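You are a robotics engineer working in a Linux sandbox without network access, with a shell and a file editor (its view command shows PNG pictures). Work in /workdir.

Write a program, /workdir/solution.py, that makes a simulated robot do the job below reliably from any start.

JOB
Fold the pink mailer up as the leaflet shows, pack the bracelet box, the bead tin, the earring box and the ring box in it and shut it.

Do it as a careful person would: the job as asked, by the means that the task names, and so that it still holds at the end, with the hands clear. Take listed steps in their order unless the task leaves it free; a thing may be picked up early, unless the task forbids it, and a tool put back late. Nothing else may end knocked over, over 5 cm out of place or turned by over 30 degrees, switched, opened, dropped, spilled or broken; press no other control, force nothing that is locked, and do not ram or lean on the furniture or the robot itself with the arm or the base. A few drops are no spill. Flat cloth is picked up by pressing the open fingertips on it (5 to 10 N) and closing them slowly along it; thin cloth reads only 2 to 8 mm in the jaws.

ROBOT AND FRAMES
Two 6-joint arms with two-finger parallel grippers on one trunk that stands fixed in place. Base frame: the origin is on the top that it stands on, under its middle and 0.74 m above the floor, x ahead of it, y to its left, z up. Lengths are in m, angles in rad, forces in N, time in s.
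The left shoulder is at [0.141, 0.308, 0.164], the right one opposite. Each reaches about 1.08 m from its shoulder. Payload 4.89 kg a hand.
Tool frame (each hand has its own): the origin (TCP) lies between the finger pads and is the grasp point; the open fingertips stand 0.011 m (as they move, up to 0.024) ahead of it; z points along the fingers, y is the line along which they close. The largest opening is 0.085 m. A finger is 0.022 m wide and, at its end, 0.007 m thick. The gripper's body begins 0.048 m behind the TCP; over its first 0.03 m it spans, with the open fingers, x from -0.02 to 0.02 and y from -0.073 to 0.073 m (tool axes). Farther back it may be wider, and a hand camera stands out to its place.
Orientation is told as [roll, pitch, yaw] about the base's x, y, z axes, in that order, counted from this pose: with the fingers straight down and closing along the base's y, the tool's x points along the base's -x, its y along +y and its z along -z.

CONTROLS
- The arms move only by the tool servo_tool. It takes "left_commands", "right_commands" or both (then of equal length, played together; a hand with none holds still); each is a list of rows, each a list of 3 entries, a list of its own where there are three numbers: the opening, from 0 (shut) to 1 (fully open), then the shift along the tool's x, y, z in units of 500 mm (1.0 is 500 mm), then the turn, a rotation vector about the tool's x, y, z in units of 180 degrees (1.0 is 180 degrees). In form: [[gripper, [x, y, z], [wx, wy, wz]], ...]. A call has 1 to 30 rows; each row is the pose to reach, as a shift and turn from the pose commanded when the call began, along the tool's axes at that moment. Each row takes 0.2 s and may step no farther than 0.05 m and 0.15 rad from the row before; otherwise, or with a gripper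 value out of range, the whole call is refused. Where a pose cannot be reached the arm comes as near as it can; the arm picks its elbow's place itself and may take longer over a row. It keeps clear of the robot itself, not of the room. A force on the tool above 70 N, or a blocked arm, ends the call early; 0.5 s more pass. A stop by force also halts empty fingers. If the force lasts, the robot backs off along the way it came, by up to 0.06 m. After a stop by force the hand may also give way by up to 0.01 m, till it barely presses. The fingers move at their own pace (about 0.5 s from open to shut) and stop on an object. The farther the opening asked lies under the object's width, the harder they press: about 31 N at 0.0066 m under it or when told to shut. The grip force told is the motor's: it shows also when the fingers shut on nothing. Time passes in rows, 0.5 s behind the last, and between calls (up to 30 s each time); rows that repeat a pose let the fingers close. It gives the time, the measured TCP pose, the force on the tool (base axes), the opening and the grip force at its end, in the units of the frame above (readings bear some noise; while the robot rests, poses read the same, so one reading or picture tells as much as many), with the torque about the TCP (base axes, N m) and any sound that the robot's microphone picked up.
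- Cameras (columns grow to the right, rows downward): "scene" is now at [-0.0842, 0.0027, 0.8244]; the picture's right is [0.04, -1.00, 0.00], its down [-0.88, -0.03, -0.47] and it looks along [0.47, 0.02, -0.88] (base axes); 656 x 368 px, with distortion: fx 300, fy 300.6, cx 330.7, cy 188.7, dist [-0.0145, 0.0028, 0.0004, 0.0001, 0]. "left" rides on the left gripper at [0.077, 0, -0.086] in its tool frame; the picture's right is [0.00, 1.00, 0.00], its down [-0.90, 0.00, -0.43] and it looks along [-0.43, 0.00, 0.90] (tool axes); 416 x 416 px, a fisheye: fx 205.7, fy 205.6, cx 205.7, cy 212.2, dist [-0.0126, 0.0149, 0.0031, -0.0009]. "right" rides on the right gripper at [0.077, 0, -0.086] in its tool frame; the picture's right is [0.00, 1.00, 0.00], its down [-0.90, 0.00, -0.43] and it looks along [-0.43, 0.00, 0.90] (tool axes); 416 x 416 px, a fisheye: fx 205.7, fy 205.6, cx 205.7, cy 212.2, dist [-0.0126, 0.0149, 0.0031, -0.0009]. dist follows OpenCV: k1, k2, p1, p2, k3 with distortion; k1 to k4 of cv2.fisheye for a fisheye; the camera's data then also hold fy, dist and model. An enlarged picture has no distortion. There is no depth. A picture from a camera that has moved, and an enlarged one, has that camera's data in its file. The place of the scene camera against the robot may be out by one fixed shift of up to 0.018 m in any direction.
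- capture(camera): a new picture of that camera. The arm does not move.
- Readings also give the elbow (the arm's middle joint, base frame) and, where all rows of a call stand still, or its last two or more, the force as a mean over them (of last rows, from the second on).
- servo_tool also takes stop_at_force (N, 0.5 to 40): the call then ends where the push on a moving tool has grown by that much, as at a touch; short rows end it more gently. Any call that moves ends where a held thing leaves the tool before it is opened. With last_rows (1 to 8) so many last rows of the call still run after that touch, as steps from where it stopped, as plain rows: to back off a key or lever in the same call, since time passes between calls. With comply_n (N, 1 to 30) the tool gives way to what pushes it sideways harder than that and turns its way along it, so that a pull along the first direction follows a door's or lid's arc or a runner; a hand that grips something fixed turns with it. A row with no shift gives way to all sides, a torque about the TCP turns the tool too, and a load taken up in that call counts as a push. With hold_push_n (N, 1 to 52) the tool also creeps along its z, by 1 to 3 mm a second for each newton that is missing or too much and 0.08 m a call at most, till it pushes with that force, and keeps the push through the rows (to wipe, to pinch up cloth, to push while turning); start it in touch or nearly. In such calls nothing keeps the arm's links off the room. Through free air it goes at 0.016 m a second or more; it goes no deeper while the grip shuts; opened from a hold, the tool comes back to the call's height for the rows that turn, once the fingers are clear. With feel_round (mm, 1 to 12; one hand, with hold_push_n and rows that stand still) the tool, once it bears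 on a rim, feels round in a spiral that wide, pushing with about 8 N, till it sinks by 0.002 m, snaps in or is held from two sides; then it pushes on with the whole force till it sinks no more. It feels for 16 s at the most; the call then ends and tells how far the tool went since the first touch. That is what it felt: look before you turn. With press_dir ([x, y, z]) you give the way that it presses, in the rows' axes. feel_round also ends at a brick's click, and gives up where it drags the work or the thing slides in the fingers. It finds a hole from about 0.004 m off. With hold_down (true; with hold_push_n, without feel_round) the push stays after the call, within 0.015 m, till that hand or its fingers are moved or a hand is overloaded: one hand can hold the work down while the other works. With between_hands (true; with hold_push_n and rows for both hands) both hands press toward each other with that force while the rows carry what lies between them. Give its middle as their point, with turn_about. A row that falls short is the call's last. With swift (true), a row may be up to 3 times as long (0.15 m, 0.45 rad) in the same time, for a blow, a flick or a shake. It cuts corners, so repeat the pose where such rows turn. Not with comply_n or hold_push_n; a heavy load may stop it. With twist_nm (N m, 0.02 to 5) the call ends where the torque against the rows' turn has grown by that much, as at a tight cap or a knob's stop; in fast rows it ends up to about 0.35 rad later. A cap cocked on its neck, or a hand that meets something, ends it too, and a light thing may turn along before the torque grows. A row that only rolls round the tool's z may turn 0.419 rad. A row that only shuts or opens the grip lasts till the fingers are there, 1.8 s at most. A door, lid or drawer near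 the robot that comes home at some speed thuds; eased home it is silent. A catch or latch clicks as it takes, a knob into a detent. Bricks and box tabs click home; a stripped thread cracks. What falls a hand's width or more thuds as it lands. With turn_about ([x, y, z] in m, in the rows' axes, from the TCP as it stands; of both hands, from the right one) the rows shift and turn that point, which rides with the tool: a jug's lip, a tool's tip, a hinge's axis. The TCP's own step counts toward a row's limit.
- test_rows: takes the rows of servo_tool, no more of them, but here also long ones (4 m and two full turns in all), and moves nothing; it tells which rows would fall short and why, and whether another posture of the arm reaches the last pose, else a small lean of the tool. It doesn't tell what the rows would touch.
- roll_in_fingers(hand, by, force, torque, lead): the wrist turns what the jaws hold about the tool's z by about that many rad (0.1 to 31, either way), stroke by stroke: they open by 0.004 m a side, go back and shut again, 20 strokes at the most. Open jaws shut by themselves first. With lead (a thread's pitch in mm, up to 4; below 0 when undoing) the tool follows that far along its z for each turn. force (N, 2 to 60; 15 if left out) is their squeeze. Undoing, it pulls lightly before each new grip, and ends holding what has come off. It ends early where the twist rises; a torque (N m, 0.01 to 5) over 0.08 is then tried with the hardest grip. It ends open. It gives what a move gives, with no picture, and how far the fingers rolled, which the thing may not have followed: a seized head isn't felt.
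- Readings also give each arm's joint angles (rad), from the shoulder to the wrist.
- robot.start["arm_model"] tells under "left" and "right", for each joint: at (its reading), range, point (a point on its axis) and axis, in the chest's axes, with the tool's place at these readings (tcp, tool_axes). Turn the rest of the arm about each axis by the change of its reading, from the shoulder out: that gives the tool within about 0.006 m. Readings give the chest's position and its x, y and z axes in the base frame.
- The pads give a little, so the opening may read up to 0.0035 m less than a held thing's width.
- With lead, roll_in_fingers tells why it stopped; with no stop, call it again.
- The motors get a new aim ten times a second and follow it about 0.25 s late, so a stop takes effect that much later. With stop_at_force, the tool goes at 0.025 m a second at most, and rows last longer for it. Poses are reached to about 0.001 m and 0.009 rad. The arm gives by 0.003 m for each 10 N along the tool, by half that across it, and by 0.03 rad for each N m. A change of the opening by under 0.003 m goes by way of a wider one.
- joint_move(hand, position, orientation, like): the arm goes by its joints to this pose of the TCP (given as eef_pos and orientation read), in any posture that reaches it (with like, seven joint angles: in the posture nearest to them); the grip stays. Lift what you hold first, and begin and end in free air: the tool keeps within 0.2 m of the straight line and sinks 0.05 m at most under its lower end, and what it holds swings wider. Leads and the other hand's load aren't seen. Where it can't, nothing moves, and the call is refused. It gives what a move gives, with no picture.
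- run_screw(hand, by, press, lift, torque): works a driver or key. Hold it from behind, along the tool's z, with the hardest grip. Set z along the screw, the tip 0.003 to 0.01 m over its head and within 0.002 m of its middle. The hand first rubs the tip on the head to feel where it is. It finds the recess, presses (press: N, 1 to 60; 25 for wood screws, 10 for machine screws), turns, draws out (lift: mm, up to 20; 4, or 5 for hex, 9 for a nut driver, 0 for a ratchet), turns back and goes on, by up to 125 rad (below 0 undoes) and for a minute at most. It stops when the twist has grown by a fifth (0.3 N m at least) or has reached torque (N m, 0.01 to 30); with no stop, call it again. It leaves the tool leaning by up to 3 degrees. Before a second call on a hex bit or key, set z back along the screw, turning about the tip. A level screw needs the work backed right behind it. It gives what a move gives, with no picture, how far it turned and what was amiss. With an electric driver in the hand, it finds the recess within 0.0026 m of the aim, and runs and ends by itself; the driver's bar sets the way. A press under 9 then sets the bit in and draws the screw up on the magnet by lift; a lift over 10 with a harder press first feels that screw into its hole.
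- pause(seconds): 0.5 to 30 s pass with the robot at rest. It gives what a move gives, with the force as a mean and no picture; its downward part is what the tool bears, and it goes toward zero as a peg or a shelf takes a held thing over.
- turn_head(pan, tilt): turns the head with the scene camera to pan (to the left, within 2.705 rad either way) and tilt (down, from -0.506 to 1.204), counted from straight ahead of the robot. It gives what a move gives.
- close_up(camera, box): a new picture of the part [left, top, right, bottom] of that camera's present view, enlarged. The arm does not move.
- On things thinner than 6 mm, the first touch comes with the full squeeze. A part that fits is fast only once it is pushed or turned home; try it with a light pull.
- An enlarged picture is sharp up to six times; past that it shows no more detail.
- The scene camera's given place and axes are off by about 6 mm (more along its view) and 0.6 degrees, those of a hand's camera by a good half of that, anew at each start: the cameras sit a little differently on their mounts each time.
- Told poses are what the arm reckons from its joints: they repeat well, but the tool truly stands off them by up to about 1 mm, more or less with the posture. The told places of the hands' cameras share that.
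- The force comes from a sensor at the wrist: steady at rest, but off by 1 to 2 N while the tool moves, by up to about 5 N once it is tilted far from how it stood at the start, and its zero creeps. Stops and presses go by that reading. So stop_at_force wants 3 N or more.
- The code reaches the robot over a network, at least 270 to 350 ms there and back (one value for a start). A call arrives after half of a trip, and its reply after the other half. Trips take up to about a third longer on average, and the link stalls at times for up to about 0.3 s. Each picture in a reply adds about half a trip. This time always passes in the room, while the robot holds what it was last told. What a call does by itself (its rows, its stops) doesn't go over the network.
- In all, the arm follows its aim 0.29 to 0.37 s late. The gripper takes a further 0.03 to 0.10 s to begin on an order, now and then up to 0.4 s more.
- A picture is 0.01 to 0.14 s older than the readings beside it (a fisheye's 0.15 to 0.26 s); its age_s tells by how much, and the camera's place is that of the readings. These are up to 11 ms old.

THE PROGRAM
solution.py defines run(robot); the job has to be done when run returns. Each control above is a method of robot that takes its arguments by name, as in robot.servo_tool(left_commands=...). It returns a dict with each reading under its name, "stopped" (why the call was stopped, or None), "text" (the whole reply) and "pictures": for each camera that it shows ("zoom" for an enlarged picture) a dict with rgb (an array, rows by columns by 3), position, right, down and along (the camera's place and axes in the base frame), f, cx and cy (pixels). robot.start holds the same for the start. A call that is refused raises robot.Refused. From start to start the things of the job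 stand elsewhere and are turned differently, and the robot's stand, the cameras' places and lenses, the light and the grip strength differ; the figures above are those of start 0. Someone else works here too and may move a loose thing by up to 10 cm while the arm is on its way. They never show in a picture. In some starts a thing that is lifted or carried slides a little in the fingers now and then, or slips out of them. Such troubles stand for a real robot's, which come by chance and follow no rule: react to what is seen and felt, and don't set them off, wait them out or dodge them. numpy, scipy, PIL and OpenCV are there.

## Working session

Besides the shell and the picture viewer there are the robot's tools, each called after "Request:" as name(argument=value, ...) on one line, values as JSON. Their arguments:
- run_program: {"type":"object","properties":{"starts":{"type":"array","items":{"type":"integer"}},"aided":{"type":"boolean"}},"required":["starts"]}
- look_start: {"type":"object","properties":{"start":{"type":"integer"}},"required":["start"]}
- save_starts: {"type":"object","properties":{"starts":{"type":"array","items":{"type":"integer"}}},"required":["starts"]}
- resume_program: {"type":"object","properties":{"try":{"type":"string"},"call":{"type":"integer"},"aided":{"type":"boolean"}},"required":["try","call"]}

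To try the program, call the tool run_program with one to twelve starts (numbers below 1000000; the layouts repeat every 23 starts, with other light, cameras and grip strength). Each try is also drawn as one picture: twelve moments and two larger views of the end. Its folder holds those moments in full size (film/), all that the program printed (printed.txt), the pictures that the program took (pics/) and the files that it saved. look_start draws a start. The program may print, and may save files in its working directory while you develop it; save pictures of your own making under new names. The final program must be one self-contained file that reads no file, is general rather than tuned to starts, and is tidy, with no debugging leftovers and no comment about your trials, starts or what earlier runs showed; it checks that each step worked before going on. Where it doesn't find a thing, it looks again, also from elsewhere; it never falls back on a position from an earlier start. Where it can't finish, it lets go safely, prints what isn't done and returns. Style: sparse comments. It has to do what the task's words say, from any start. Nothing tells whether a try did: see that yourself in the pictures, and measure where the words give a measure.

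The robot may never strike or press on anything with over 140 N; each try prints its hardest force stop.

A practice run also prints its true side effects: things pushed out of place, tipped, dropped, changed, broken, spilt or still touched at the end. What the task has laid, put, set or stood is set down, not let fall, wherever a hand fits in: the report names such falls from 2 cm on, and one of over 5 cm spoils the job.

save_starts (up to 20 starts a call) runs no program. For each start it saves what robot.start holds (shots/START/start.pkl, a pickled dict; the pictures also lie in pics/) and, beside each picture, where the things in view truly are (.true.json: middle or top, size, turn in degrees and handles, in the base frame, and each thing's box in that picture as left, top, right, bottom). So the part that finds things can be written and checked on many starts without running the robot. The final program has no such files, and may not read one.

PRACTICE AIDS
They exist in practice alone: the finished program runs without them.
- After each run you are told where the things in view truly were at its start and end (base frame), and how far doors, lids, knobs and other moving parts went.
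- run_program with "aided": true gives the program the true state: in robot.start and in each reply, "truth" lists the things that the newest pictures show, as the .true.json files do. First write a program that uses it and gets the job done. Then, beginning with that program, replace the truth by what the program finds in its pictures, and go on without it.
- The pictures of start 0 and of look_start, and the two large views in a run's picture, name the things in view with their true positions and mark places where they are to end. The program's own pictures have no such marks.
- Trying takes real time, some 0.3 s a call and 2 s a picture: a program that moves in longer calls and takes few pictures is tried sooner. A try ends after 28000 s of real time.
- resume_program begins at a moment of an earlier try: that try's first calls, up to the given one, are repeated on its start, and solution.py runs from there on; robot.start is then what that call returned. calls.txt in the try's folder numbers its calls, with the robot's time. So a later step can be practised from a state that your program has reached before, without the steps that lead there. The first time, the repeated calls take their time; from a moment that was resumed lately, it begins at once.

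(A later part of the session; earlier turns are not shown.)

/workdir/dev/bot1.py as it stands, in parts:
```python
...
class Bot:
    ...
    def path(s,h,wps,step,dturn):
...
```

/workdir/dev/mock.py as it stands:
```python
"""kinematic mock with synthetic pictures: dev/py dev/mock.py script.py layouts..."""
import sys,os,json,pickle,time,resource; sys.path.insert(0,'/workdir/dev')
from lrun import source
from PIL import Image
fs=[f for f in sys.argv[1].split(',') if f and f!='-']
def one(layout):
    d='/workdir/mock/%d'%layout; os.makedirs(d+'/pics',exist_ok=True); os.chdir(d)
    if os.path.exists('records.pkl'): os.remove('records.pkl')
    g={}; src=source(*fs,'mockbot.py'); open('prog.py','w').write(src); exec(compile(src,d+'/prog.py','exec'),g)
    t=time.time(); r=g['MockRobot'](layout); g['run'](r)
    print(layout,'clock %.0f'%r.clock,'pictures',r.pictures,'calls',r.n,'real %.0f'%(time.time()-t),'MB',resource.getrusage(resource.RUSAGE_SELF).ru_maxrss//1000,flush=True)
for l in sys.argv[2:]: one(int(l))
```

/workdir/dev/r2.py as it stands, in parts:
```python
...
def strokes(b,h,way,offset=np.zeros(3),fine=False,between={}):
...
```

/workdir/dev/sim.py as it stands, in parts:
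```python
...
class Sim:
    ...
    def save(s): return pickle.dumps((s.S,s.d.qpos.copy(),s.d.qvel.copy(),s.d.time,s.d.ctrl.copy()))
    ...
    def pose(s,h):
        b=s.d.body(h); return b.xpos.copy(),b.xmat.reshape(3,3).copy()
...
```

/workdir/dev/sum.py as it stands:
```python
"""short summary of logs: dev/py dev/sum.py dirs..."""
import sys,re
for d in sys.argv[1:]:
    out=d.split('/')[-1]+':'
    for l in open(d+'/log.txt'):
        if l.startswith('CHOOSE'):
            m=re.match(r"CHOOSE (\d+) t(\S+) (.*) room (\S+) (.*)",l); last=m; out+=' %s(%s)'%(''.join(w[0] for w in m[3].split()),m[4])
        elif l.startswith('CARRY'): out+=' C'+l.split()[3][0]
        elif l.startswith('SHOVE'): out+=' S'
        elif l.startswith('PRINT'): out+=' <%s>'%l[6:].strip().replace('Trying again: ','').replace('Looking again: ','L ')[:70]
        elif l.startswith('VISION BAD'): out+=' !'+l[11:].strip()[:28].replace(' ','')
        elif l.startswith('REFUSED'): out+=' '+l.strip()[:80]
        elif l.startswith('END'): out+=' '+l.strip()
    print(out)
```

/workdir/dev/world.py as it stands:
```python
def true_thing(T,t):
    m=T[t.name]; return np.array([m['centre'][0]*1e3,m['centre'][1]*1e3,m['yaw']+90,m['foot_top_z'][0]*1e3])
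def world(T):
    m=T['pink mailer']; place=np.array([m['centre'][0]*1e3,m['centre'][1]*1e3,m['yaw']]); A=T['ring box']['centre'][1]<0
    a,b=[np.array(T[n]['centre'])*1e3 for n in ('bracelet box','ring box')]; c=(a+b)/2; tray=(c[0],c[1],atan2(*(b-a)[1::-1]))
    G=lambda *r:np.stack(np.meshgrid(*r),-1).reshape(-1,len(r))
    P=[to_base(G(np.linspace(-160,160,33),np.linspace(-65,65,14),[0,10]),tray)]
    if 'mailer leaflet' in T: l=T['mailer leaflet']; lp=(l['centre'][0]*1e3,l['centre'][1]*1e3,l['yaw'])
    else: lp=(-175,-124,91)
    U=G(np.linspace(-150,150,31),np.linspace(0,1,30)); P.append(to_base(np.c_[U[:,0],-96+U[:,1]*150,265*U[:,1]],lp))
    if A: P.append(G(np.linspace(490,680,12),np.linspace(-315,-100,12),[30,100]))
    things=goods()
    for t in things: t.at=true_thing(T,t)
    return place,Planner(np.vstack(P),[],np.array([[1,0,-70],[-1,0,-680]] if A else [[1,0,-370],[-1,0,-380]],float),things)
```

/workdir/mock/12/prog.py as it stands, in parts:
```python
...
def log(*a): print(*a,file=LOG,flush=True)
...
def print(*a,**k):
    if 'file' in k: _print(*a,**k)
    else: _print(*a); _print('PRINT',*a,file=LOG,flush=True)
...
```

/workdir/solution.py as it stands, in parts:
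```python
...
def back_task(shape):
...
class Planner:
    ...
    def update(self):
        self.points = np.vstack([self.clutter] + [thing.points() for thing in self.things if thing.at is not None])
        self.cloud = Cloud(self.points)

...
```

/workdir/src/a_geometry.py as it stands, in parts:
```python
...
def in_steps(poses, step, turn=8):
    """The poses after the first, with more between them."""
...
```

```bash
cd /workdir; ls runs/048_start189 runs/048_start189/film runs/045_start145; cat runs/048_start189/printed.txt; grep -n -i "stop" runs/048_start189/calls.txt | head; sed -n 1,5p runs/048_start189/calls.txt | cut -c1-400; cat dev/mk.sh; cat dev/mocks.sh; ls dev
```

```text
runs/045_start145:
calls.txt
film
film.png
log.txt
pics
printed.txt
records.pkl
solution.py

runs/048_start189:
calls.txt
film
film.png
pics
printed.txt
solution.py

runs/048_start189/film:
00_0s.png
01_30s.png
02_54s.png
03_79s.png
04_107s.png
05_126s.png
06_189s.png
07_224s.png
08_287s.png
09_363s.png
10_406s.png
11_466s.png
Once more: cannot make out the mailer
Once more: cannot make out the mailer
Stopped: cannot make out the mailer. Not done: right front ear, left back ear, left front ear, left outer wall, right outer wall, left inner wall, right inner wall, right wing, left wing, tuck, bracelet box, bead tin, earring box, ring box, lid.
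1 1.3 s turn_head
2 2.8 s servo_tool
3 8.6 s servo_tool
4 11.7 s servo_tool
5 12.1 s capture
cd /workdir; python3 -c "
import sys; sys.path.insert(0,'dev'); from lrun import source
import pickle,glob
s=source(*[f for f in '$1'.split(',') if f])
if '$2':
    f=open(glob.glob('runs/$2/records.pkl')[0],'rb'); S={}
    try:
        while 1:
            k,d=pickle.load(f)
            if k=='state': S[d['n']]=d
    except EOFError: pass
    s=s.replace('RESUME=None','RESUME=%r'%pickle.dumps(S[int('$3')]))
open('solution.py','w').write(s)"
cd /workdir; echo "$@" | tr ' ' '\n' | xargs -P${P:-1} -I{} dev/py dev/mock.py - {} 2>&1 | grep -E 'clock|Error' | sort -n | tr '\n' ';'; echo; dev/py dev/sum.py $(for l in "$@"; do echo mock/$l; done)
ang.py
base0.py
bot0.py
bot1.py
cal.py
cam.py
clear.py
col.py
d1.py
d2.py
dbg.py
diag.py
e.py
e1.py
e12.py
e2.py
e3.py
e4.py
e5.py
early.py
f2.py
f3.py
fm.py
i1.py
ik.py
kin.py
l1.py
l2.py
l3.py
last.sh
lk.py
loc.py
lrun.py
lt.py
mk.sh
mock.py
mockbot.py
mocks.sh
n2.py
near.py
nudge.py
o1.py
one.py
ops.py
ortho.npy
p2.py
p3.py
p4.py
p5.py
p6.py
plan.py
py
q.py
r1.py
r2.py
r3.py
r4.py
s0.py
shf.py
show.py
sim.py
sim_tabs.py
st.py
sub.py
sum.py
t1.py
t2.py
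t3.py
t43.py
top.py
v.py
v1.py
v10.py
v11.py
v11s.py
v2.py
v3.py
v4.py
v5.py
v6.py
v7.py
v8.py
v9.py
vt.py
why.py
world.py
x.py
x_ctx9.py
x_old.py
```

```bash
cd /workdir; sed -n 60,175p runs/048_start189/calls.txt | cut -c1-170
```

```text
60 130.3 s servo_tool
61 131.7 s servo_tool
62 135.0 s servo_tool
63 144.9 s pause
64 146.6 s servo_tool
65 148.4 s servo_tool
66 148.7 s close_up
67 149.2 s capture
68 149.8 s capture
69 173.9 s servo_tool
70 177.4 s servo_tool
71 177.7 s capture
72 179.8 s servo_tool
73 182.6 s servo_tool
74 189.1 s servo_tool
75 192.1 s servo_tool
76 193.6 s servo_tool
77 195.2 s servo_tool
78 195.5 s close_up
79 196.0 s capture
80 200.7 s servo_tool
81 205.1 s servo_tool
82 207.9 s servo_tool
83 208.2 s capture
84 208.7 s capture
85 210.8 s servo_tool
86 212.2 s servo_tool
87 214.2 s servo_tool
88 215.8 s servo_tool
89 217.2 s servo_tool
90 219.0 s servo_tool
91 220.3 s servo_tool
92 221.5 s servo_tool
93 222.7 s servo_tool
94 223.8 s servo_tool
95 225.0 s servo_tool
96 226.1 s servo_tool
97 229.9 s servo_tool
98 233.0 s servo_tool
99 235.2 s servo_tool
100 237.1 s servo_tool
101 239.9 s servo_tool
102 241.3 s servo_tool
103 243.8 s servo_tool
104 253.7 s pause
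105 256.6 s servo_tool
106 258.4 s servo_tool
107 258.7 s close_up
108 259.2 s capture
109 259.7 s capture
110 271.1 s servo_tool
111 274.7 s servo_tool
112 275.0 s capture
113 277.5 s servo_tool
114 280.1 s servo_tool
115 286.8 s servo_tool
116 288.1 s servo_tool
117 289.7 s servo_tool
118 291.2 s servo_tool
119 291.5 s close_up
120 292.1 s capture
121 296.5 s servo_tool
122 299.9 s servo_tool
123 300.3 s capture
124 300.8 s capture
125 302.9 s servo_tool
126 304.2 s servo_tool
127 306.2 s servo_tool
128 308.1 s servo_tool
129 311.5 s servo_tool
130 321.3 s pause
131 323.5 s servo_tool
132 325.2 s servo_tool
133 325.6 s close_up
134 326.1 s capture
135 326.6 s capture
136 328.7 s servo_tool
137 330.3 s servo_tool
138 330.6 s capture
139 331.2 s capture
140 333.2 s servo_tool
141 334.6 s servo_tool
142 336.3 s servo_tool
143 338.2 s servo_tool
144 341.7 s servo_tool
145 351.5 s pause
146 353.7 s servo_tool
147 355.4 s servo_tool
148 355.7 s close_up
149 356.2 s capture
150 356.8 s capture
151 362.7 s servo_tool
152 367.9 s servo_tool
153 368.2 s capture
154 376.4 s close_up
155 381.2 s servo_tool
156 381.7 s capture
157 384.5 s servo_tool
158 389.7 s servo_tool
159 391.4 s servo_tool
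160 391.7 s capture
161 392.8 s close_up
162 393.3 s capture
163 393.7 s capture
164 398.5 s servo_tool
165 404.1 s servo_tool
166 405.5 s servo_tool
167 405.8 s capture
168 414.5 s close_up
169 423.3 s servo_tool
170 425.1 s servo_tool
171 425.4 s capture
172 426.5 s close_up
173 427.0 s capture
174 433.3 s servo_tool
175 434.7 s servo_tool
```

```bash
cd /workdir; ls runs/048_start189/pics | grep png | tr '\n' ' '; cat > /tmp/m.py <<'E'
from PIL import Image
import glob
fs=sorted(glob.glob('/workdir/runs/048_start189/film/*.png'))[6:12]
ims=[Image.open(f).convert('RGB') for f in fs]
w,h=ims[0].size; print(w,h)
s=640/w
W,H=640,int(h*s)
o=Image.new('RGB',(W*3,H*2))
for i,im in enumerate(ims): o.paste(im.resize((W,H)),(i%3*W,i//3*H))
o.save('/tmp/a.png')
E
python3 /tmp/m.py
```

```text
000_left.png 000_right.png 000_scene.png 006_scene.png 007_zoom.png 010_left.png 012_left.png 016_right.png 020_right.png 026_zoom.png 032_left.png 039_zoom.png 040_left.png 043_left.png 050_zoom.png 051_left.png 059_left.png 060_right.png 085_zoom.png 086_left.png 087_right.png 091_left.png 099_zoom.png 100_left.png 105_left.png 106_right.png 133_zoom.png 134_left.png 135_right.png 139_right.png 147_zoom.png 148_right.png 151_left.png 152_right.png 163_zoom.png 164_left.png 165_right.png 168_left.png 169_right.png 179_zoom.png 180_left.png 181_right.png 185_scene.png 186_zoom.png 188_left.png 193_right.png 194_zoom.png 195_left.png 196_right.png 200_scene.png 201_zoom.png 204_right.png 205_zoom.png 206_right.png 210_scene.png 211_zoom.png 213_left.png 218_right.png 640 400
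```

View /tmp/a.png

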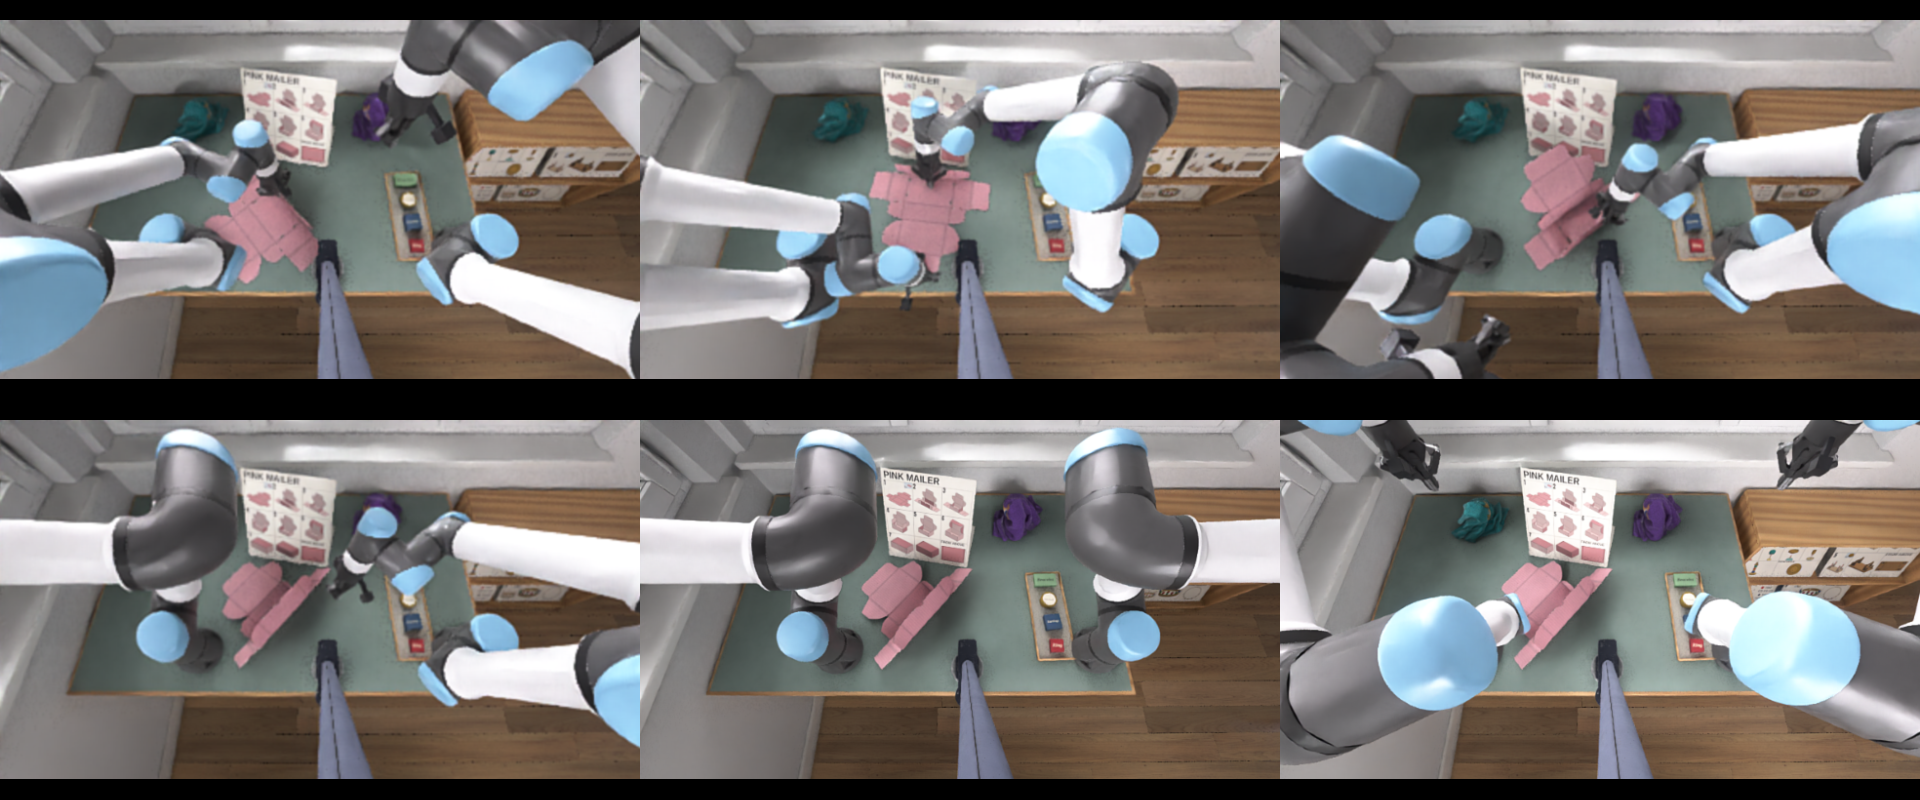

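```bash
cd /workdir; for r in 044_start120 044_start133 045_start145 045_start158; do echo == $r; grep -n -B4 -A5 -i "stopped" runs/$r/log.txt | cut -c1-420 | head -24; done
```

```text
== 044_start120
93-  98 t237/796/30 follow [2 1 1 -0] b=86 l=10 | l[  0.4  56.1 200.3] F[-1.2 -0.3  1.3] w51
94-  99 t240/804/30 follow [2 1 1 -0] b=105 l=0 | l[ 0.5 54.7 41.1] F[-1.4  0.5  2.7] w51
95-  100 t242/807/30 follow [2 1 1 -0] b=119 l=-21 | l[ 0.5 43.3 36.3] F[-1.2  5.4  4.1] w51
96-  101 t244/814/30 follow [3 -3 1 -0] lbe=-10 b=142 l=-61 rbe=-10 | l[ 0.4 19.4 29.6] F[-0.6 -0.7  5. ] w51
97:    > stopped in row 9 (right hand): the force on the tool passed its limit at 70 N (the readings are from after the stop); the commanded pose is now the measured one
98:PRINT Trying again: a move was stopped in row 9 (right hand): the force on the tool passed its limit at 70 N (the readings are from after the stop); the commanded pose is now the measured one
99-  102 t246/821/30 back_off [3 -4 1 -1] t=0 lbe=-1 b=100 l=-23 | l[ 0.1 59.  86.7] F[-1.3 -1.1  1. ] w51
100-  103 t248/825/30 back_off [3 -4 1 -1] rbe=-1 | r[-49.7 -30.5  80.9] F[ 0.9  0.2 -0.2] w0
101-LOCATE 106 t248/859/31 place [303.6  72.8 434.2] error [ 0.   0.6 -0.2] views [('s', 104), ('l', 105), ('r', 106)] met [667. 836. 939.] missed [ 0. 34.  7.] doubt [0.2 0.3 0.1] | wrong  | true b=100 l=-23 f=87 lfe=-11
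102-CHOOSE 106 t248/859/31 left front ear room 12 ('right', 0, 0, 'Pinch')
103-  107 t258/874/31 travel [-2 -6 15 7]14 b=54 | l[ 71.  -55.9  92.4] F[ 0.6 -0.8  0.6] w34
== 044_start133
82-  91 t214/654/22 follow [-1 0 1 0] b=85 l=10 | r[-24.7  55.7 200.5] F[ 0.1 -0.3  0.6] w50
83-  92 t216/662/22 follow [-1 0 1 0] b=104 l=-2 | r[-24.8  55.1  41.7] F[0.9 0.8 1.5] w50
84-  93 t218/665/22 follow [-1 0 1 0] b=119 l=-21 | r[-24.7  43.1  37. ] F[-0.9  5.6  1.9] w51
85-  94 t221/672/22 follow [-1 -3 1 1] b=142 l=-61 lbe=-11 rbe=-11 | r[-24.9  18.3  29.9] F[ 0.2 -0.7  3.1] w51
86:    > stopped in row 9 (left hand): the force on the tool passed its limit at 70 N (the readings are from after the stop); the commanded pose is now the measured one
87:PRINT Trying again: a move was stopped in row 9 (left hand): the force on the tool passed its limit at 70 N (the readings are from after the stop); the commanded pose is now the measured one
88-  95 t223/679/22 back_off [-1 -3 1 1] l=-50 lbe=-6 rbe=-6 t=-1 | l[ 50.9 -29.6  80.7] F[ 1.4 -0.8  0.5] w0
89-  96 t225/684/22 back_off [3 -28 1 -9] b=97 l=-24 lbe=-1 rbe=-1 | r[-24.9  58.1  87.4] F[ 0.8 -0.8 -0.5] w50
90-  101 t236/747/23 travel [3 -27 1 -10] b=69 lfe=-6 | r[695.2 509.8 360.4] F[ 0.7  1.  -0.4] w50
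91-  102 t241/758/23 travel [3 -27 1 -10]  | l[-461.6 -211.6  361.6] F[ 0.2 -0.2  0.5] w0
92-  map tray [ 213.3 -189.4  113.4] error [1.3 2.6 0.4]
--
220-  252 t576/1944/54 grip [0 -0 1 -0] f=90 | r[-45.1 -56.3  30.1] F[-0.1 -0.3  0.2] w2
221-  253 t578/1950/54 follow [0 -0 1 -0]  | l[214.5  -0.1   5.8] F[-0.1  0.   0.5] w52
222-  254 t580/1958/54 feel_table [0 -0 1 -0]  | l[214.7   1.1   2.1] F[0.3 0.1 6.8] w52
223-  256 t582/1967/54 feel_edge [0 -0 1 -0]  | l[232.4   0.5   4.1] F[-0.4 -0.1  0.4] w50 r[-45.2 -56.4  30.1] F[0.8 0.8 2.7] w2
224:    > stopped in row 3 (left hand): the held thing left the tool; the commanded pose is now the measured one
225-  256 t582/1967/54 feel_edge [0 -0 1 -0]  | l[232.4   0.5   4.1] F[-0.4 -0.1  0.4] w50 r[-45.2 -56.4  30.1] F[0.8 0.8 2.7] w2
226-  257 t584/1971/54 feel_edge [0 -0 1 -0]  | l[232.2   0.6   1.1] F[-0.3  0.1  0.5] w50
227-  258 t585/1974/54 feel_edge [0 -0 1 -0]  | l[231.4   0.9   0.9] F[-0.1 -0.2  0.4] w50
228-  259 t586/1977/54 feel_edge [0 -0 1 -0]  | l[230.    0.2   1. ] F[-0.2  0.5  0.4] w50
229-  260 t587/1981/54 feel_edge [0 -0 1 -0]  | l[229.    0.5   0.9] F[0.2 0.2 0.5] w50
--
291-    > heard: click, click
== 045_start145
85-  95 t226/765/19 follow [-1 0 1 -0] l=1 b=104 | r[25.2 52.8 40.4] F[-1.1  2.   2. ] w52
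86-    > the left forearm leant on something, up to 4 N
87-  96 t227/769/19 follow [-1 0 1 -0] l=-18 b=118 | r[24.9 42.1 36.3] F[-0.4  7.5  2.5] w52
88-  97 t230/780/19 follow [-0 -3 1 -1] l=-53 b=136 | r[23.5 17.8 36.1] F[0.2 1.1 3.5] w52
89:    > stopped in row 9 (left hand): the force on the tool passed its limit at 70 N (the readings are from after the stop); the commanded pose is now the measured one
90-  99 t242/822/19 follow [-0 -4 1 -1] l=-23 b=70 t=1 | r[ 25.4 190.2  53.3] F[-0.8  0.9  0.4] w52
91-  100 t244/826/19 let_go [-0 -4 1 -1]  | l[-16.1 -33.6  94.6] F[ 1.5  0.  -1.3] w0
92-LOCATE 103 t244/860/20 place [ 27.5 187.2 260.4] error [-0.7 -0.6 -0.4] views [('s', 101), ('l', 102), ('r', 103)] met [791. 534. 298.] missed [ 1. 25.  1.] doubt [0.3 0.4 0.1] | wrong lfe=10 | true l=-23 b=70 f=87 rfe=-10 lfe=-10
93-CHOOSE 103 t244/861/20 right back ear room -20 None
94-CARRY 103 t244/862/21 left 6 21 [ 27.5 187.2 260.4] -> [ 67.5 167.2 320.4] gaps post/pedestal [4.1 0.4]
--
304-    > heard: click, click
305-  341 t736/2816/60 follow [1 2 1 -0]  | r[82.7 -1.2 20.3] F[-0.5  0.2  0.5] w41
306-  342 t737/2821/60 follow [1 2 1 -0]  | r[ 82.9  -1.2 100.7] F[-0.4  0.6 -0.2] w41
307-  344 t740/2826/60 let_go [1 1 1 -0]  | l[-115.4   -7.7  115.3] F[ 0.7 -0.1  0.8] w50 r[ 83.8  -0.  100.4] F[-0.6  0.7  0.2] w41
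308:    > stopped in row 3 (left hand): the held thing left the tool; the commanded pose is now the measured one
309-  344 t740/2826/60 let_go [1 1 1 -0]  | l[-115.4   -7.7  115.3] F[ 0.7 -0.1  0.8] w50 r[ 83.8  -0.  100.4] F[-0.6  0.7  0.2] w41
310-LOCATE 347 t740/2862/61 place [281.8 112.5 271.1] error [ 0.6  1.2 -0.1] views [('s', 345), ('l', 346), ('r', 347)] met [352. 243. 470.] missed [0. 0. 2.] doubt [0.3 0.3 0.3] | wrong rt=-6 ri=5 | true rbe=90 ro=90 rt=96 rfe=90 ri=85 lo=90 lt=94 li=86
311-CHOOSE 347 t740/2862/61 right wing room 12 ('right', 0, 0, 'Clamp')
312-  348 t745/2867/61 travel [1 1 1 -0]  | l[-79.8 126.5 222.7] F[ 0.2 -0.6  1.9] w64
313-  349 t749/2872/61 travel [1 1 1 -0]  | r[167.2 111.5 178.8] F[-0.2  1.2  2.1] w10
--
424-    TRUTH moved ring box [276.  82. 121.] -> [277.  82.  88.] -89.0 2
425-  459 t966/3545/70 set_down [-0 1 1 0]  | l[33.1  1.4 86. ] F[ 1.  -0.3  1.3] w41
== 045_start158
105-  118 t285/967/38 follow [-1 1 1 -1] l=10 b=86 | r[ 25.3  55.2 199.9] F[-0.5  2.1  1. ] w51
106-  119 t288/977/38 follow [-1 1 1 -1] l=0 b=104 | r[45.  53.  39.2] F[-0.   2.4  0.6] w51
107-  120 t289/983/38 follow [-1 1 1 -1] l=-17 b=118 | r[44.5 42.4 35. ] F[2.3 8.5 2.4] w51
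108-  121 t292/989/38 follow [-1 -2 1 -2] l=-49 b=134 | r[44.8 21.6 34.2] F[0.9 1.3 2.7] w51
109:    > stopped in row 9 (left hand): the force on the tool passed its limit at 70 N (the readings are from after the stop); the commanded pose is now the measured one
110-  123 t304/1012/38 follow [-1 -2 1 -2] t=0 l=-20 b=68 | r[ 44.6 189.1  52.5] F[-0.5  0.8 -0.8] w51
111-  124 t306/1017/38 let_go [-1 -2 1 -2]  | l[-15.5 -33.3  94.4] F[-0.4  0.  -1. ] w0
112-LOCATE 127 t306/1049/39 place [ 42.  175.2 261.4] error [-0.9  0.8 -0.4] views [('s', 125), ('l', 126), ('r', 127)] met [794. 514. 407.] missed [ 1. 34. 11.] doubt [0.2 0.4 0.1] | wrong lfe=14 | true l=-20 b=68 rfe=-11 f=88 lfe=-11
113-CHOOSE 127 t306/1050/39 right back ear room -20 None
114-CARRY 127 t306/1054/42 right 2 8 [ 42.  175.2 261.4] -> [182.  155.2 291.4] gaps post/pedestal [6.2 8. ]
--
289-  331 t749/2814/81 follow [0 1 1 0] ri=25 rt=15 ro=42 | r[117.2  -0.3  81.8] F[ 1.8  0.2 -0.2] w50
290-  332 t751/2822/81 follow [0 1 1 0] rbe=89 ri=-82 rt=145 ro=74 | r[70.8  0.3 73.8] F[ 8.9  0.6 25.7] w46
291-  333 t753/2827/81 follow [0 1 1 0] ri=-85 rt=165 ro=68 | r[74.4  0.3 64.7] F[18.6 -2.1 44.3] w46
292-  335 t756/2839/81 follow [0 2 1 -1] ri=-31 rt=133 ro=61 | l[-93.4  -6.9  60. ] F[-1.6 -0.5  2.2] w50 r[77.   0.3 52. ] F[ 0.4 -0.4 -0.3] w42
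293:    > stopped in row 5 (right hand): the held thing left the tool; the commanded pose is now the measured one
294:    > stopped in row 6 (right hand): the force on the tool passed its limit at 78 N (the readings are from after the stop); the commanded pose is now the measured one
295-  335 t756/2839/81 follow [0 2 1 -1]  | l[-93.4  -6.9  60. ] F[-1.6 -0.5  2.2] w50 r[77.   0.3 52. ] F[ 0.4 -0.4 -0.3] w42
296:PRINT Trying again: a move was stopped in row 6 (right hand): the force on the tool passed its limit at 78 N (the readings are from after the stop); the commanded pose is now the measured one
297-  336 t758/2843/81 back_off [-29 4 1 -1] rbe=87 rt=103 ro=37 rfe=86 | l[-108.3   -6.4   95.9] F[-0.8  0.7 -1.2] w50
298-  337 t760/2848/81 back_off [-36 4 1 -2] ri=-34 | r[66.2 -0.1 98.2] F[-0.4  0.   0.5] w42
299-LOCATE 340 t760/2883/82 place [286.8 185.  258.6] error [ 0.7  1.4 -0.6] views [('s', 338), ('l', 339), ('r', 340)] met [429. 287. 351.] missed [12. 14. 74.] doubt [0.3 0.4 0.2] | wrong ri=70 | true rbe=86 ri=-34 lbe=90 lo=90 lt=90 li=90 rfe=86 lfe=90
300-CHOOSE 340 t760/2883/82 right inner wall room 15 ('right', 0, 4, 'Rest')
301-  341 t765/2888/82 travel [1 1 1 -1]  | r[324.8   2.5 359.3] F[0.8 0.2 0. ] w42
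```

```bash
cd /workdir; cat dev/lrun.py | head -120
```

```text
import sys,time,glob; sys.path.insert(0,'/workdir/dev')
def source(*fs): return ''.join(open(f).read() for f in sorted(glob.glob('/workdir/src/*.py'))+['/workdir/dev/'+f for f in ('x.py','world.py')+fs])
def load(*fs):
    g={}; exec(compile(source(*fs),'prog','exec'),g); return g
def film(s,tags,eye=(0.4,-0.35,0.35),**k):
    ims=[]
    def hook(t):
        if tags is None or any(t.startswith(x) for x in tags): ims.append(s.view(eye,t,**k))
    return ims,hook
if __name__=='__main__':
    from sim import Sim; from cam import montage
    eye=eval(sys.argv[4]) if len(sys.argv)>4 else (0.15,-0.5,0.3)
    g=load(*sys.argv[1].split(',')); s=Sim(int(sys.argv[2]),mu_pad=0.6,free=True); ims,hook=film(s,sys.argv[3].split(','),eye,at=(0.03,0.0,0.08),w=320,h=260,f=480)
    try: g['run'](s,hook)
    finally:
        if ims: montage(ims[-24:],4,'/workdir/m1.png')
```

```bash
cd /workdir; cat > /tmp/tb.py <<'E'
import glob,re
for f in sorted(glob.glob('runs/04[2457]_*/log.txt')):
    L=open(f).read().split('\n')
    for i,l in enumerate(L):
        if l.startswith('CHOOSE') and 'back wall' in l:
            j=i+1
            while j<len(L) and not L[j].startswith('CHOOSE'): j+=1
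            seg=L[i:j]
            fo=[(k,s) for k,s in enumerate(seg) if ' follow ' in s and re.search(r' b=1[3-9]\d',s)]
            if not fo: continue
            k,s=fo[0]
            stop='STOP' if 'stopped' in seg[k+1] else '    '
            loc=[x for x in seg if x.startswith('LOCATE')]
            t=loc[0].split('true')[-1] if loc else ''
            rest=' '.join(re.findall(r'\b[bl]=-?\d+',t))
            m=re.search(r'room (\S+) (.*)',l)
            print(f[5:17],m.group(1).rjust(3),m.group(2).replace("'",'').ljust(24),stop,' '.join(re.findall(r'\b[bl]=-?\d+',s)).ljust(12),s.split('|')[1][:48].ljust(48),'rest',rest)
E
python3 /tmp/tb.py | sort -k5,5n -k4,4n
```

```text
044_start115  16 (right, 0, 0, Press)          b=147 l=-55   r[-0.  18.8 27.5] F[-0.2 12.9  7.6] w52         rest b=80 l=-29
047_start161  15 (right, 0, 0, Press)          b=144 l=-52   r[-0.  23.8 26.9] F[0.2 8.8 4.1] w52            rest b=78 l=-26
045_start140  16 (right, 5, 0, Press)          b=144 l=-52   r[-25.6  23.5  27.1] F[1.5 9.8 2.9] w52         rest b=77 l=-27
047_start169  15 (right, 5, 0, Press)          b=145 l=-52   r[-25.7  23.4  26.9] F[-0.1  9.2  4.4] w52      rest b=78 l=-27
047_start177  16 (right, 5, 0, Press)          b=145 l=-52   r[-24.7  24.3  26.9] F[-0.2  6.6  5.8] w52      rest b=78 l=-27
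047_start180  17 (right, 5, 0, Press)          b=144 l=-52   r[-24.9  24.5  26.2] F[2.2 9.1 2.8] w51         rest b=78 l=-27
042_start55/   4 (right, 6, 1, Press)          b=146 l=-57   r[25.4 13.7 31.9] F[-1.3 12.9  3.9] w52         rest b=78 l=-32
045_start139  15 (right, 0, 3, Press)          b=144 l=-61   r[-0.7 24.1 27.2] F[0.4 7.  3.6] w51            rest b=77 l=-31
045_start152  15 (left, 0, 3, Press)           b=144 l=-63   l[ 0.2 21.4 27.9] F[-0.1  6.3  3.4] w51         rest b=77 l=-32
045_start150  17 (left, 5, 3, Press)           b=144 l=-64   l[-24.5  20.6  27. ] F[-0.9  6.4  3.4] w51      rest b=76 l=-32
047_start181  10 (left, 5, 4, Press)           b=144 l=-62   l[-25.   22.   27.7] F[-0.3 10.   3.2] w51      rest b=76 l=-32
044_start123  15 (right, 5, 5, Press)          b=147 l=-55   r[-23.9  17.6  27.7] F[-0.4 12.3  5.9] w52      rest b=80 l=-29
044_start131  16 (right, 5, 5, Press)          b=146 l=-55   r[-26.3  16.8  28.6] F[ 1.9 10.7  1.7] w52      rest b=78 l=-28
042_start38/   2 (right, 0, 6, Press)          l=-56 b=146   r[-1.1 17.1 29.1] F[0.9 7.6 4. ] w52            rest l=-29 b=79
044_start121  12 (right, 12, 6, Press)         l=-57 b=146   r[43.  15.3 29.6] F[0.4 9.4 4.8] w52            rest l=-29 b=78
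047_start172  10 (right, 14, 6, Press)         l=-55 b=144   r[44.6 15.5 33. ] F[ 0.5 17.5  0.6] w52         rest l=-28 b=78
042_start79/  10 (right, 0, 8, Press)          b=146 l=-65   r[-0.5 18.1 28.4] F[-2.2 10.4  2.3] w52         rest b=78 l=-34
044_start124  10 (right, 0, 8, Press)          l=-65 b=146   r[-1.3 17.5 27.8] F[ 0.1 11.1  5.4] w52         rest l=-34 b=78
045_start141  17 (right, 0, 8, Press)          l=-62 b=144   r[-0.2 22.3 27.7] F[-0.2  7.9  2.6] w51         rest l=-31 b=77
045_start148  14 (right, 0, 8, Press)          b=144 l=-61   r[ 0.2 22.4 27.7] F[-1.   8.6  4.4] w51         rest b=77 l=-31
045_start153   8 (right, 0, 8, Press)          l=-62 b=144   r[-1.2 22.8 27.5] F[-0.6 10.1  3.4] w52         rest l=-32 b=77
047_start179  17 (right, 0, 8, Press)          l=-62 b=144   r[-0.6 23.2 26.9] F[2.1 8.7 4. ] w52            rest l=-31 b=77
044_start126  10 (right, 4, 8, Press)          l=-66 b=147   r[25.2 16.2 28.7] F[-1.5 11.7  4.6] w52         rest l=-34 b=78
044_start132  10 (right, 4, 8, Press)          l=-65 b=146   r[22.9 16.  28.7] F[-0.7 10.7  4.6] w52         rest l=-34 b=78
045_start143  13 (left, 4, 8, Press)           l=-62 b=144   l[24.9 23.1 27.1] F[0.4 9.8 2.2] w51            rest l=-31 b=76
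047_start167  13 (right, 4, 8, Press)          l=-63 b=144   r[25.2 22.8 26.8] F[0.1 7.6 5.7] w52            rest l=-32 b=77
047_start170  16 (right, 4, 8, Press)          l=-62 b=144   r[23.7 23.1 26.6] F[-1.3  6.8  3.3] w52         rest l=-32 b=77
047_start178   7 (right, 4, 8, Press)          b=145 l=-65   r[24.  21.3 25.7] F[-0.5  9.7  3.2] w51         rest b=77 l=-33
042_start70/  14 (right, 5, 8, Press)          l=-65 b=146   r[-26.9  15.9  28.9] F[0.  7.2 2.5] w52         rest l=-33 b=78
044_start133  16 (right, 5, 8, Press)     STOP b=142 l=-61   r[-24.9  18.3  29.9] F[ 0.2 -0.7  3.1] w51      rest b=69 l=-25
044_start134  13 (left, 5, 8, Press)           b=146 l=-65   l[-25.   16.7  28.6] F[-0.1  9.8  4.5] w52      rest b=78 l=-33
045_start142  25 (left, 5, 8, Press)           b=143 l=-62   l[-24.1  21.7  27.8] F[-0.3  8.8  5. ] w52      rest b=76 l=-32
045_start160  25 (left, 5, 8, Press)           b=144 l=-62   l[-23.   22.2  27.6] F[ 2.  11.   1.6] w51      rest b=76 l=-32
042_start72/  15 (right, 7, 8, Press)          l=-61 b=143   r[-24.6  12.8  32.7] F[ 1.3 10.2  3.7] w52      rest l=-30 b=76
042_start29/  15 (right, 8, 8, Press)     STOP l=-62 b=143   r[-26.8  17.9  30.5] F[-0.9  1.6  2.6] w52      rest l=-24 b=97
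044_start128   3 (right, 6, 11, Press)         l=-53 b=142   r[24.5 14.2 33.4] F[-3.   8.2  3.5] w52         rest l=-28 b=76
042_start63/  12 (right, 6, 12, Press)         b=140 l=-49   r[23.9 13.2 34.4] F[0.3 8.3 3. ] w52            rest b=75 l=-24
042_start36/   5 (right, 6, 13, Press)         l=-60 b=142   r[25.1 13.5 33.9] F[ 1.4 13.5  2.9] w54         rest l=-30 b=76
042_start53/   5 (right, 6, 13, Press)         l=-60 b=142   r[23.6 14.2 33.7] F[ 0.1 15.   3.6] w52         rest l=-29 b=75
045_start145   4 (right, 6, 13, Press)    STOP l=-53 b=136   r[23.5 17.8 36.1] F[0.2 1.1 3.5] w52            rest l=-23 b=70
047_start174   5 (right, 6, 13, Press)         l=-60 b=142   r[23.7 13.4 34.5] F[ 0.5 13.4  3.7] w51         rest l=-29 b=75
045_start158   8 (right, 14, 13, Press)   STOP l=-49 b=134   r[44.8 21.6 34.2] F[0.9 1.3 2.7] w51            rest l=-20 b=68
044_start120   7 (left, 1, 14, Press)     STOP b=142 l=-61   l[ 0.4 19.4 29.6] F[-0.6 -0.7  5. ] w51         rest b=100 l=-23
044_start136   3 (right, 4, 14, Press)         b=145 l=-64   r[24.5 16.8 27.9] F[1.2 7.1 1.8] w51            rest b=77 l=-33
047_start182   3 (right, 4, 14, Press)         l=-61 b=143   r[24.8 21.3 28.2] F[-3.   7.2  6.1] w52         rest l=-31 b=76
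042_start43/  10 (left, 5, 14, Press)          l=-66 b=146   l[-24.   16.4  28.2] F[-0.4 10.9  4.6] w52      rest l=-34 b=78
042_start44/   9 (left, 5, 14, Press)          l=-66 b=146   l[-24.4  15.2  28.4] F[0.7 9.6 6. ] w52         rest l=-34 b=78
```

```bash
cd /workdir; grep -n "def in_steps" -A16 src/a_geometry.py; grep -n "def tool" -A8 src/a_geometry.py; grep -n "Stroke(4, at" runs/04[2457]_start{29,120,145,174}/solution.py 2>/dev/null | cut -c1-200; grep -n "for a in ((0, 34" runs/04[2457]_start{29,120,145,174}/solution.py 2>/dev/null | cut -c1-220; cat > /tmp/rows.py <<'E'
import sys; sys.path.insert(0,'/workdir/dev')
g={}; exec(open('/workdir/solution.py').read(),g); globals().update(g)
t=back_task({})
for w in (0,1,5,6,14):
    way=t.ways[w]; i=[k for k,s in enumerate(way.strokes) if s.kind=='set'][0]
    rows=in_steps([way.strokes[i-1].poses[-1]]+way.strokes[i].poses,4,8)
    print(w,len(rows),[np.round(r.tip,1).tolist() for r in rows])
    print('  R',np.round(rows[-1].R,2).tolist())
for h in (0,3,6,8,13,14):
    print(h,np.round(t.holds[h].pose.tip,1),np.round(t.holds[h].pose.R,2).tolist())
E
dev/py /tmp/rows.py; sed -n 1,60p dev/sim.py | cut -c1-200
```

```text
144:def in_steps(poses, step, turn=8):
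145-    """The poses after the first, with more between them."""
146-    out = []
147-    for a, b in zip(poses, poses[1:]):
148-        angle = np.degrees(np.linalg.norm(rotvec(a.R.T @ b.R)))
149-        way = max(np.linalg.norm(b.tip - a.tip), np.linalg.norm(b.tcp - a.tcp) * min(1, step / 40))
150-        n = int(np.ceil(max(way / step, angle / turn, abs(b.opening - a.opening) / min(30, 1.5 * step), 0.5) - 1e-6))
151-        out += [a.toward(b, i / n) for i in range(1, n + 1)]
152-    return out
153-
154-
155-# The arms. The left one mirrors the right.
156-
157-ARM_BASE = np.array([60., -420., 164.])
158-TOOL_ZERO = np.array([[-1., 0, 0], [0, 0, 1], [0, 1, 0]])
159-JOINT_MIN = np.array([-170, -95, 2, -66, 15, -175])
160-JOINT_MAX = np.array([170, 112, 164, 273, 165, 175])
79:def tool(camera, lean=0, toward=0):
80-    """Fingers down, the camera toward one azimuth and the wrist leaning toward another."""
81-    return rz(toward) @ ry(lean) @ rz(camera - toward + 180) @ DOWN
82-
83-
84-def tip_ahead(opening):
85-    return np.sqrt(57.15 ** 2 - (opening / 2 - 6) ** 2) - 32.83
86-
87-
runs/042_start29/solution.py:606:               Stroke(4, at((48, 126), (46, BACK_OVER)), 'set', (7, 9)),
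runs/044_start120/solution.py:608:               Stroke(4, at((48, 126), (46, BACK_OVER)), 'set', (7, 9)),
runs/045_start145/solution.py:612:               Stroke(4, at((48, 126), (46, over)), 'set', (7, 9)),
runs/047_start174/solution.py:612:               Stroke(4, at((48, 126), (46, over)), 'set', (7, 9)),
runs/045_start145/solution.py:840:            for x in (0, 25, -25, 45, -45) for a in ((0, 34, 145), (180, 44, 147)) for s in (1, -1)]
runs/047_start174/solution.py:841:            for x in (0, 25, -25, 45, -45) for a in ((0, 34, 145), (180, 44, 147)) for s in (1, -1)]
0 7 [[-0.0, 39.0, 34.0], [-0.0, 36.9, 32.7], [-0.0, 33.4, 31.3], [-0.0, 30.0, 29.8], [-0.0, 26.5, 28.4], [-0.0, 23.1, 27.0], [0.0, 19.6, 25.5]]
  R [[0.0, 1.0, -0.0], [0.83, -0.0, -0.56], [-0.56, 0.0, -0.83]]
1 7 [[0.0, 39.0, 34.0], [0.0, 36.9, 32.7], [0.0, 33.4, 31.3], [0.0, 30.0, 29.8], [0.0, 26.5, 28.4], [0.0, 23.1, 27.0], [-0.0, 19.6, 25.5]]
  R [[-0.0, 1.0, 0.0], [0.83, 0.0, -0.56], [-0.56, -0.0, -0.83]]
5 7 [[-25.0, 39.0, 34.0], [-25.0, 36.9, 32.7], [-25.0, 33.4, 31.3], [-25.0, 30.0, 29.8], [-25.0, 26.5, 28.4], [-25.0, 23.1, 27.0], [-25.0, 19.6, 25.5]]
  R [[-0.0, 1.0, 0.0], [0.83, 0.0, -0.56], [-0.56, -0.0, -0.83]]
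6 9 [[25.0, 37.8, 32.6], [25.0, 35.7, 31.2], [25.0, 32.0, 31.4], [25.0, 28.2, 31.6], [25.0, 24.5, 31.8], [25.0, 20.7, 32.1], [25.0, 17.0, 32.3], [25.0, 13.2, 32.5], [25.0, 9.5, 32.7]]
  R [[-0.0, -1.0, -0.0], [-0.72, 0.0, -0.69], [0.69, -0.0, -0.72]]
14 9 [[45.0, 37.8, 32.6], [45.0, 35.7, 31.2], [45.0, 32.0, 31.4], [45.0, 28.2, 31.6], [45.0, 24.5, 31.8], [45.0, 20.7, 32.1], [45.0, 17.0, 32.3], [45.0, 13.2, 32.5], [45.0, 9.5, 32.7]]
  R [[-0.0, -1.0, -0.0], [-0.72, 0.0, -0.69], [0.69, -0.0, -0.72]]
0 [  0.  -11.    3.8] [[-0.0, -1.0, -0.0], [-0.94, 0.0, 0.34], [-0.34, 0.0, -0.94]]
3 [  0.  -14.    3.7] [[-0.02, -0.98, -0.21], [-0.98, -0.02, 0.21], [-0.21, 0.21, -0.96]]
6 [35.  -8.   5.3] [[-0.04, -0.98, -0.2], [-0.94, -0.04, 0.35], [-0.35, 0.2, -0.91]]
8 [ 35.  -14.    3.7] [[-0.02, -0.98, -0.21], [-0.98, -0.02, 0.21], [-0.21, 0.21, -0.96]]
13 [-35.  -14.    3.7] [[-0.02, -0.98, -0.21], [-0.98, -0.02, 0.21], [-0.21, 0.21, -0.96]]
14 [-35.  -14.    3.7] [[0.02, -0.98, 0.21], [-0.98, 0.02, 0.21], [-0.21, -0.21, -0.96]]
"""My own rough stand-in for the robot and the mailer, for planning."""
import numpy as np, mujoco, cv2, sys, os, copy, pickle
sys.path.insert(0,os.path.dirname(__file__))
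from kin import *
T=1.7
def mx(P): return [(-x,y) for x,y in P]
EAR=[(83.5,57.4),(131,57.6),(135,62),(135,100),(110,114),(83.5,116.3)]
WING=[(78,120),(88,122),(97,127),(108,136),(120,149),(131,167),(131,204.5),(78,223)]
def panels():
    L=[('base',None,[(-85.8,-56),(85.8,-56),(85.8,56),(-85.8,56)],None,None,0),
       ('front wall','base',[(-83.5,-56),(83.5,-56),(83.5,-117.7),(-83.5,-117.7)],(0,-56),(-1,0),167),
       ('back wall','base',[(-83.5,56),(83.5,56),(83.5,118),(-83.5,118)],(0,56),(1,0),167),
       ('lid','back wall',[(-78,118),(78,118),(78,227.6),(-78,227.6)],(0,118),(1,0),156),
       ('tuck flap','lid',[(-73,227.6),(73,227.6),(73,268),(68,279),(57,284.6),(-57,284.6),(-68,279),(-73,268)],(0,227.6),(1,0),146)]
    for n,s in (('right',1),('left',-1)):
        f=lambda P:[(s*x,y) for x,y in P]
        L+=[(n+' front ear','front wall',f([(x,-y) for x,y in EAR]),(s*83.5,-87),(0,-s),59),
            (n+' back ear','back wall',f(EAR),(s*83.5,87),(0,-s),59),
            (n+' lid wing','lid',f(WING),(s*78,172),(0,-s),103),
            (n+' outer wall','base',f([(85.8,-53),(100,-56.6),(147.8,-56.6),(147.8,56.6),(100,56.6),(85.8,53)]),(s*85.8,0),(0,-s),112),
            (n+' wall top',n+' outer wall',f([(147.8,-53.5),(152.8,-53.5),(152.8,53.5),(147.8,53.5)]),(s*147.8,0),(0,-s),110),
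            (n+' inner wall',n+' wall top',f([(152.8,-53.5),(213.4,-52),(213.4,52),(152.8,53.5)]),(s*152.8,0),(0,-s),110)]
    return L
PAN=panels()
def tipz(w): return (24-56.83+np.sqrt(57.15**2-(w*500-6)**2))/1000
ITEMS={'bracelet box':(.077,.047,.02),'bead tin':(.056,.056,.022),'earring box':(.052,.052,.022),'ring box':(.042,.042,.021)}
def xml(things,mu_pad,mu_card,mu_table):
    m=things['pink mailer']; assets=''
    def body(name):
        nonlocal assets
        n,par,P,piv,ax,L=[p for p in PAN if p[0]==name][0]
        V=[(x/1e3,y/1e3,z/1e3) for x,y in P for z in (-T/2,T/2)]
        assets+='<mesh name="%s" vertex="%s"/>'%(n,' '.join('%g %g %g'%v for v in V))
        g='<geom name="%s" type="mesh" mesh="%s" density="260" friction="%g" contype="1" conaffinity="7" rgba="1 .6 .7 1"/>'%(n,n,mu_card)
        if 'inner' in n: g+=''.join('<geom name="%s tab%d" type="box" pos="%g %g 0" size=".0025 .011 .00085" mass="1e-5" friction="%g" contype="8" conaffinity="0" rgba="1 .3 .3 1"/>'%(n,k,np.sign(P[0]
        if par is None: g+='<geom name="floor" type="box" pos="0 0 -.002" size=".0795 .056 .00285" mass="1e-5" friction="%g" contype="0" conaffinity="8" rgba="1 .6 .7 1"/>'%mu_card
        kids=''.join(body(p[0]) for p in PAN if p[1]==name)
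        if par is None: return '<body name="base" pos="%g %g %g" euler="0 0 %g"><joint type="free" armature="0"/>%s%s</body>'%(*m['centre'][:2],T/2e3,m['yaw'],g,kids)
        k=0.13/167*L
        return '<body name="%s"><joint name="%s" pos="%g %g 0" axis="%g %g 0" stiffness="%g" damping="%g" armature="2e-5" frictionloss="%g" range="-60 178"/>%s%s</body>'%(n,n,piv[0]/1e3,piv[1]/1e3,*ax
    B=body('base'); G=''; A=''
    for h in HANDS:
        c='contype="2" conaffinity="5" friction="%g" rgba=".3 .3 .33 1" mass="0.001"'%0.6
        F=''
        for s in (1,-1):
            F+=f'''<body name="{h}f{s}"><inertial pos="0 0 0" mass="0.1" diaginertia="1e-4 1e-4 1e-4"/><joint name="{h}f{s}" type="slide" axis="0 {s} 0" damping="150" range="0 0.0426"/><joint name="{h
<geom name="{h} pad{s}" type="box" pos="0 {s*.0035} {-.01875}" size=".011 .0035 .01875" contype="2" conaffinity="5" friction="{mu_pad}" priority="1" rgba=".7 .7 .7 1" mass=".001"/>
<geom name="{h} back{s}" type="box" pos="0 {s*.010} -.022" size=".0075 .003 .016" {c}/>
<geom name="{h} heel{s}" type="box" pos="0 {s*.0165} -.046" size=".0135 .0155 .008" {c}/></body>
<body name="{h}i{s}" pos="0 {s*.0127} -.059"><inertial pos="0 0 0" mass="0.05" diaginertia="1e-3 1e-3 1e-3"/><joint name="{h}i{s}" axis="{-s} 0 0"/><geom name="{h} inner{s}" type="box" pos="0 0 .019" 
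<body name="{h}o{s}"><inertial pos="0 0 0" mass="0.05" diaginertia="1e-3 1e-3 1e-3"/><joint name="{h}oy{s}" type="slide" axis="0 {s} 0"/><joint name="{h}oz{s}" type="slide" axis="0 0 1"/><joint name="
            A+=f'<position name="{h}f{s}" joint="{h}f{s}" kp="9400" forcerange="-31 31"/>'
        G+=f'''<body name="{h}" gravcomp="1"><inertial pos="0 0 0" mass="2" diaginertia=".02 .02 .02"/><joint name="{h}" type="free"/>
<geom name="{h} palm" type="box" pos="0 0 -.07" size=".016 .02 .022" {c}/><geom name="{h} palm2" type="box" pos="0 0 -.082" size=".018 .042 .014" {c}/>
<geom name="{h} body" type="cylinder" pos="0 0 -.14" size=".0378 .05" {c}/><geom name="{h} wrist" type="cylinder" pos="0 0 -.24" size=".042 .055" {c}/>
<geom name="{h} box" type="box" pos="-.044 0 -.096" size=".011 .017 .019" {c}/><geom name="{h} cam" type="box" pos=".082 0 -.096" euler="0 -25.5 0" size=".013 .013 .013" {c}/>
<geom name="{h} stalk" type="capsule" fromto=".035 0 -.118 .07 0 -.103" size=".006" {c}/>{F}</body>'''
    I=''
    for n,s in ITEMS.items():
        if n in things:
```

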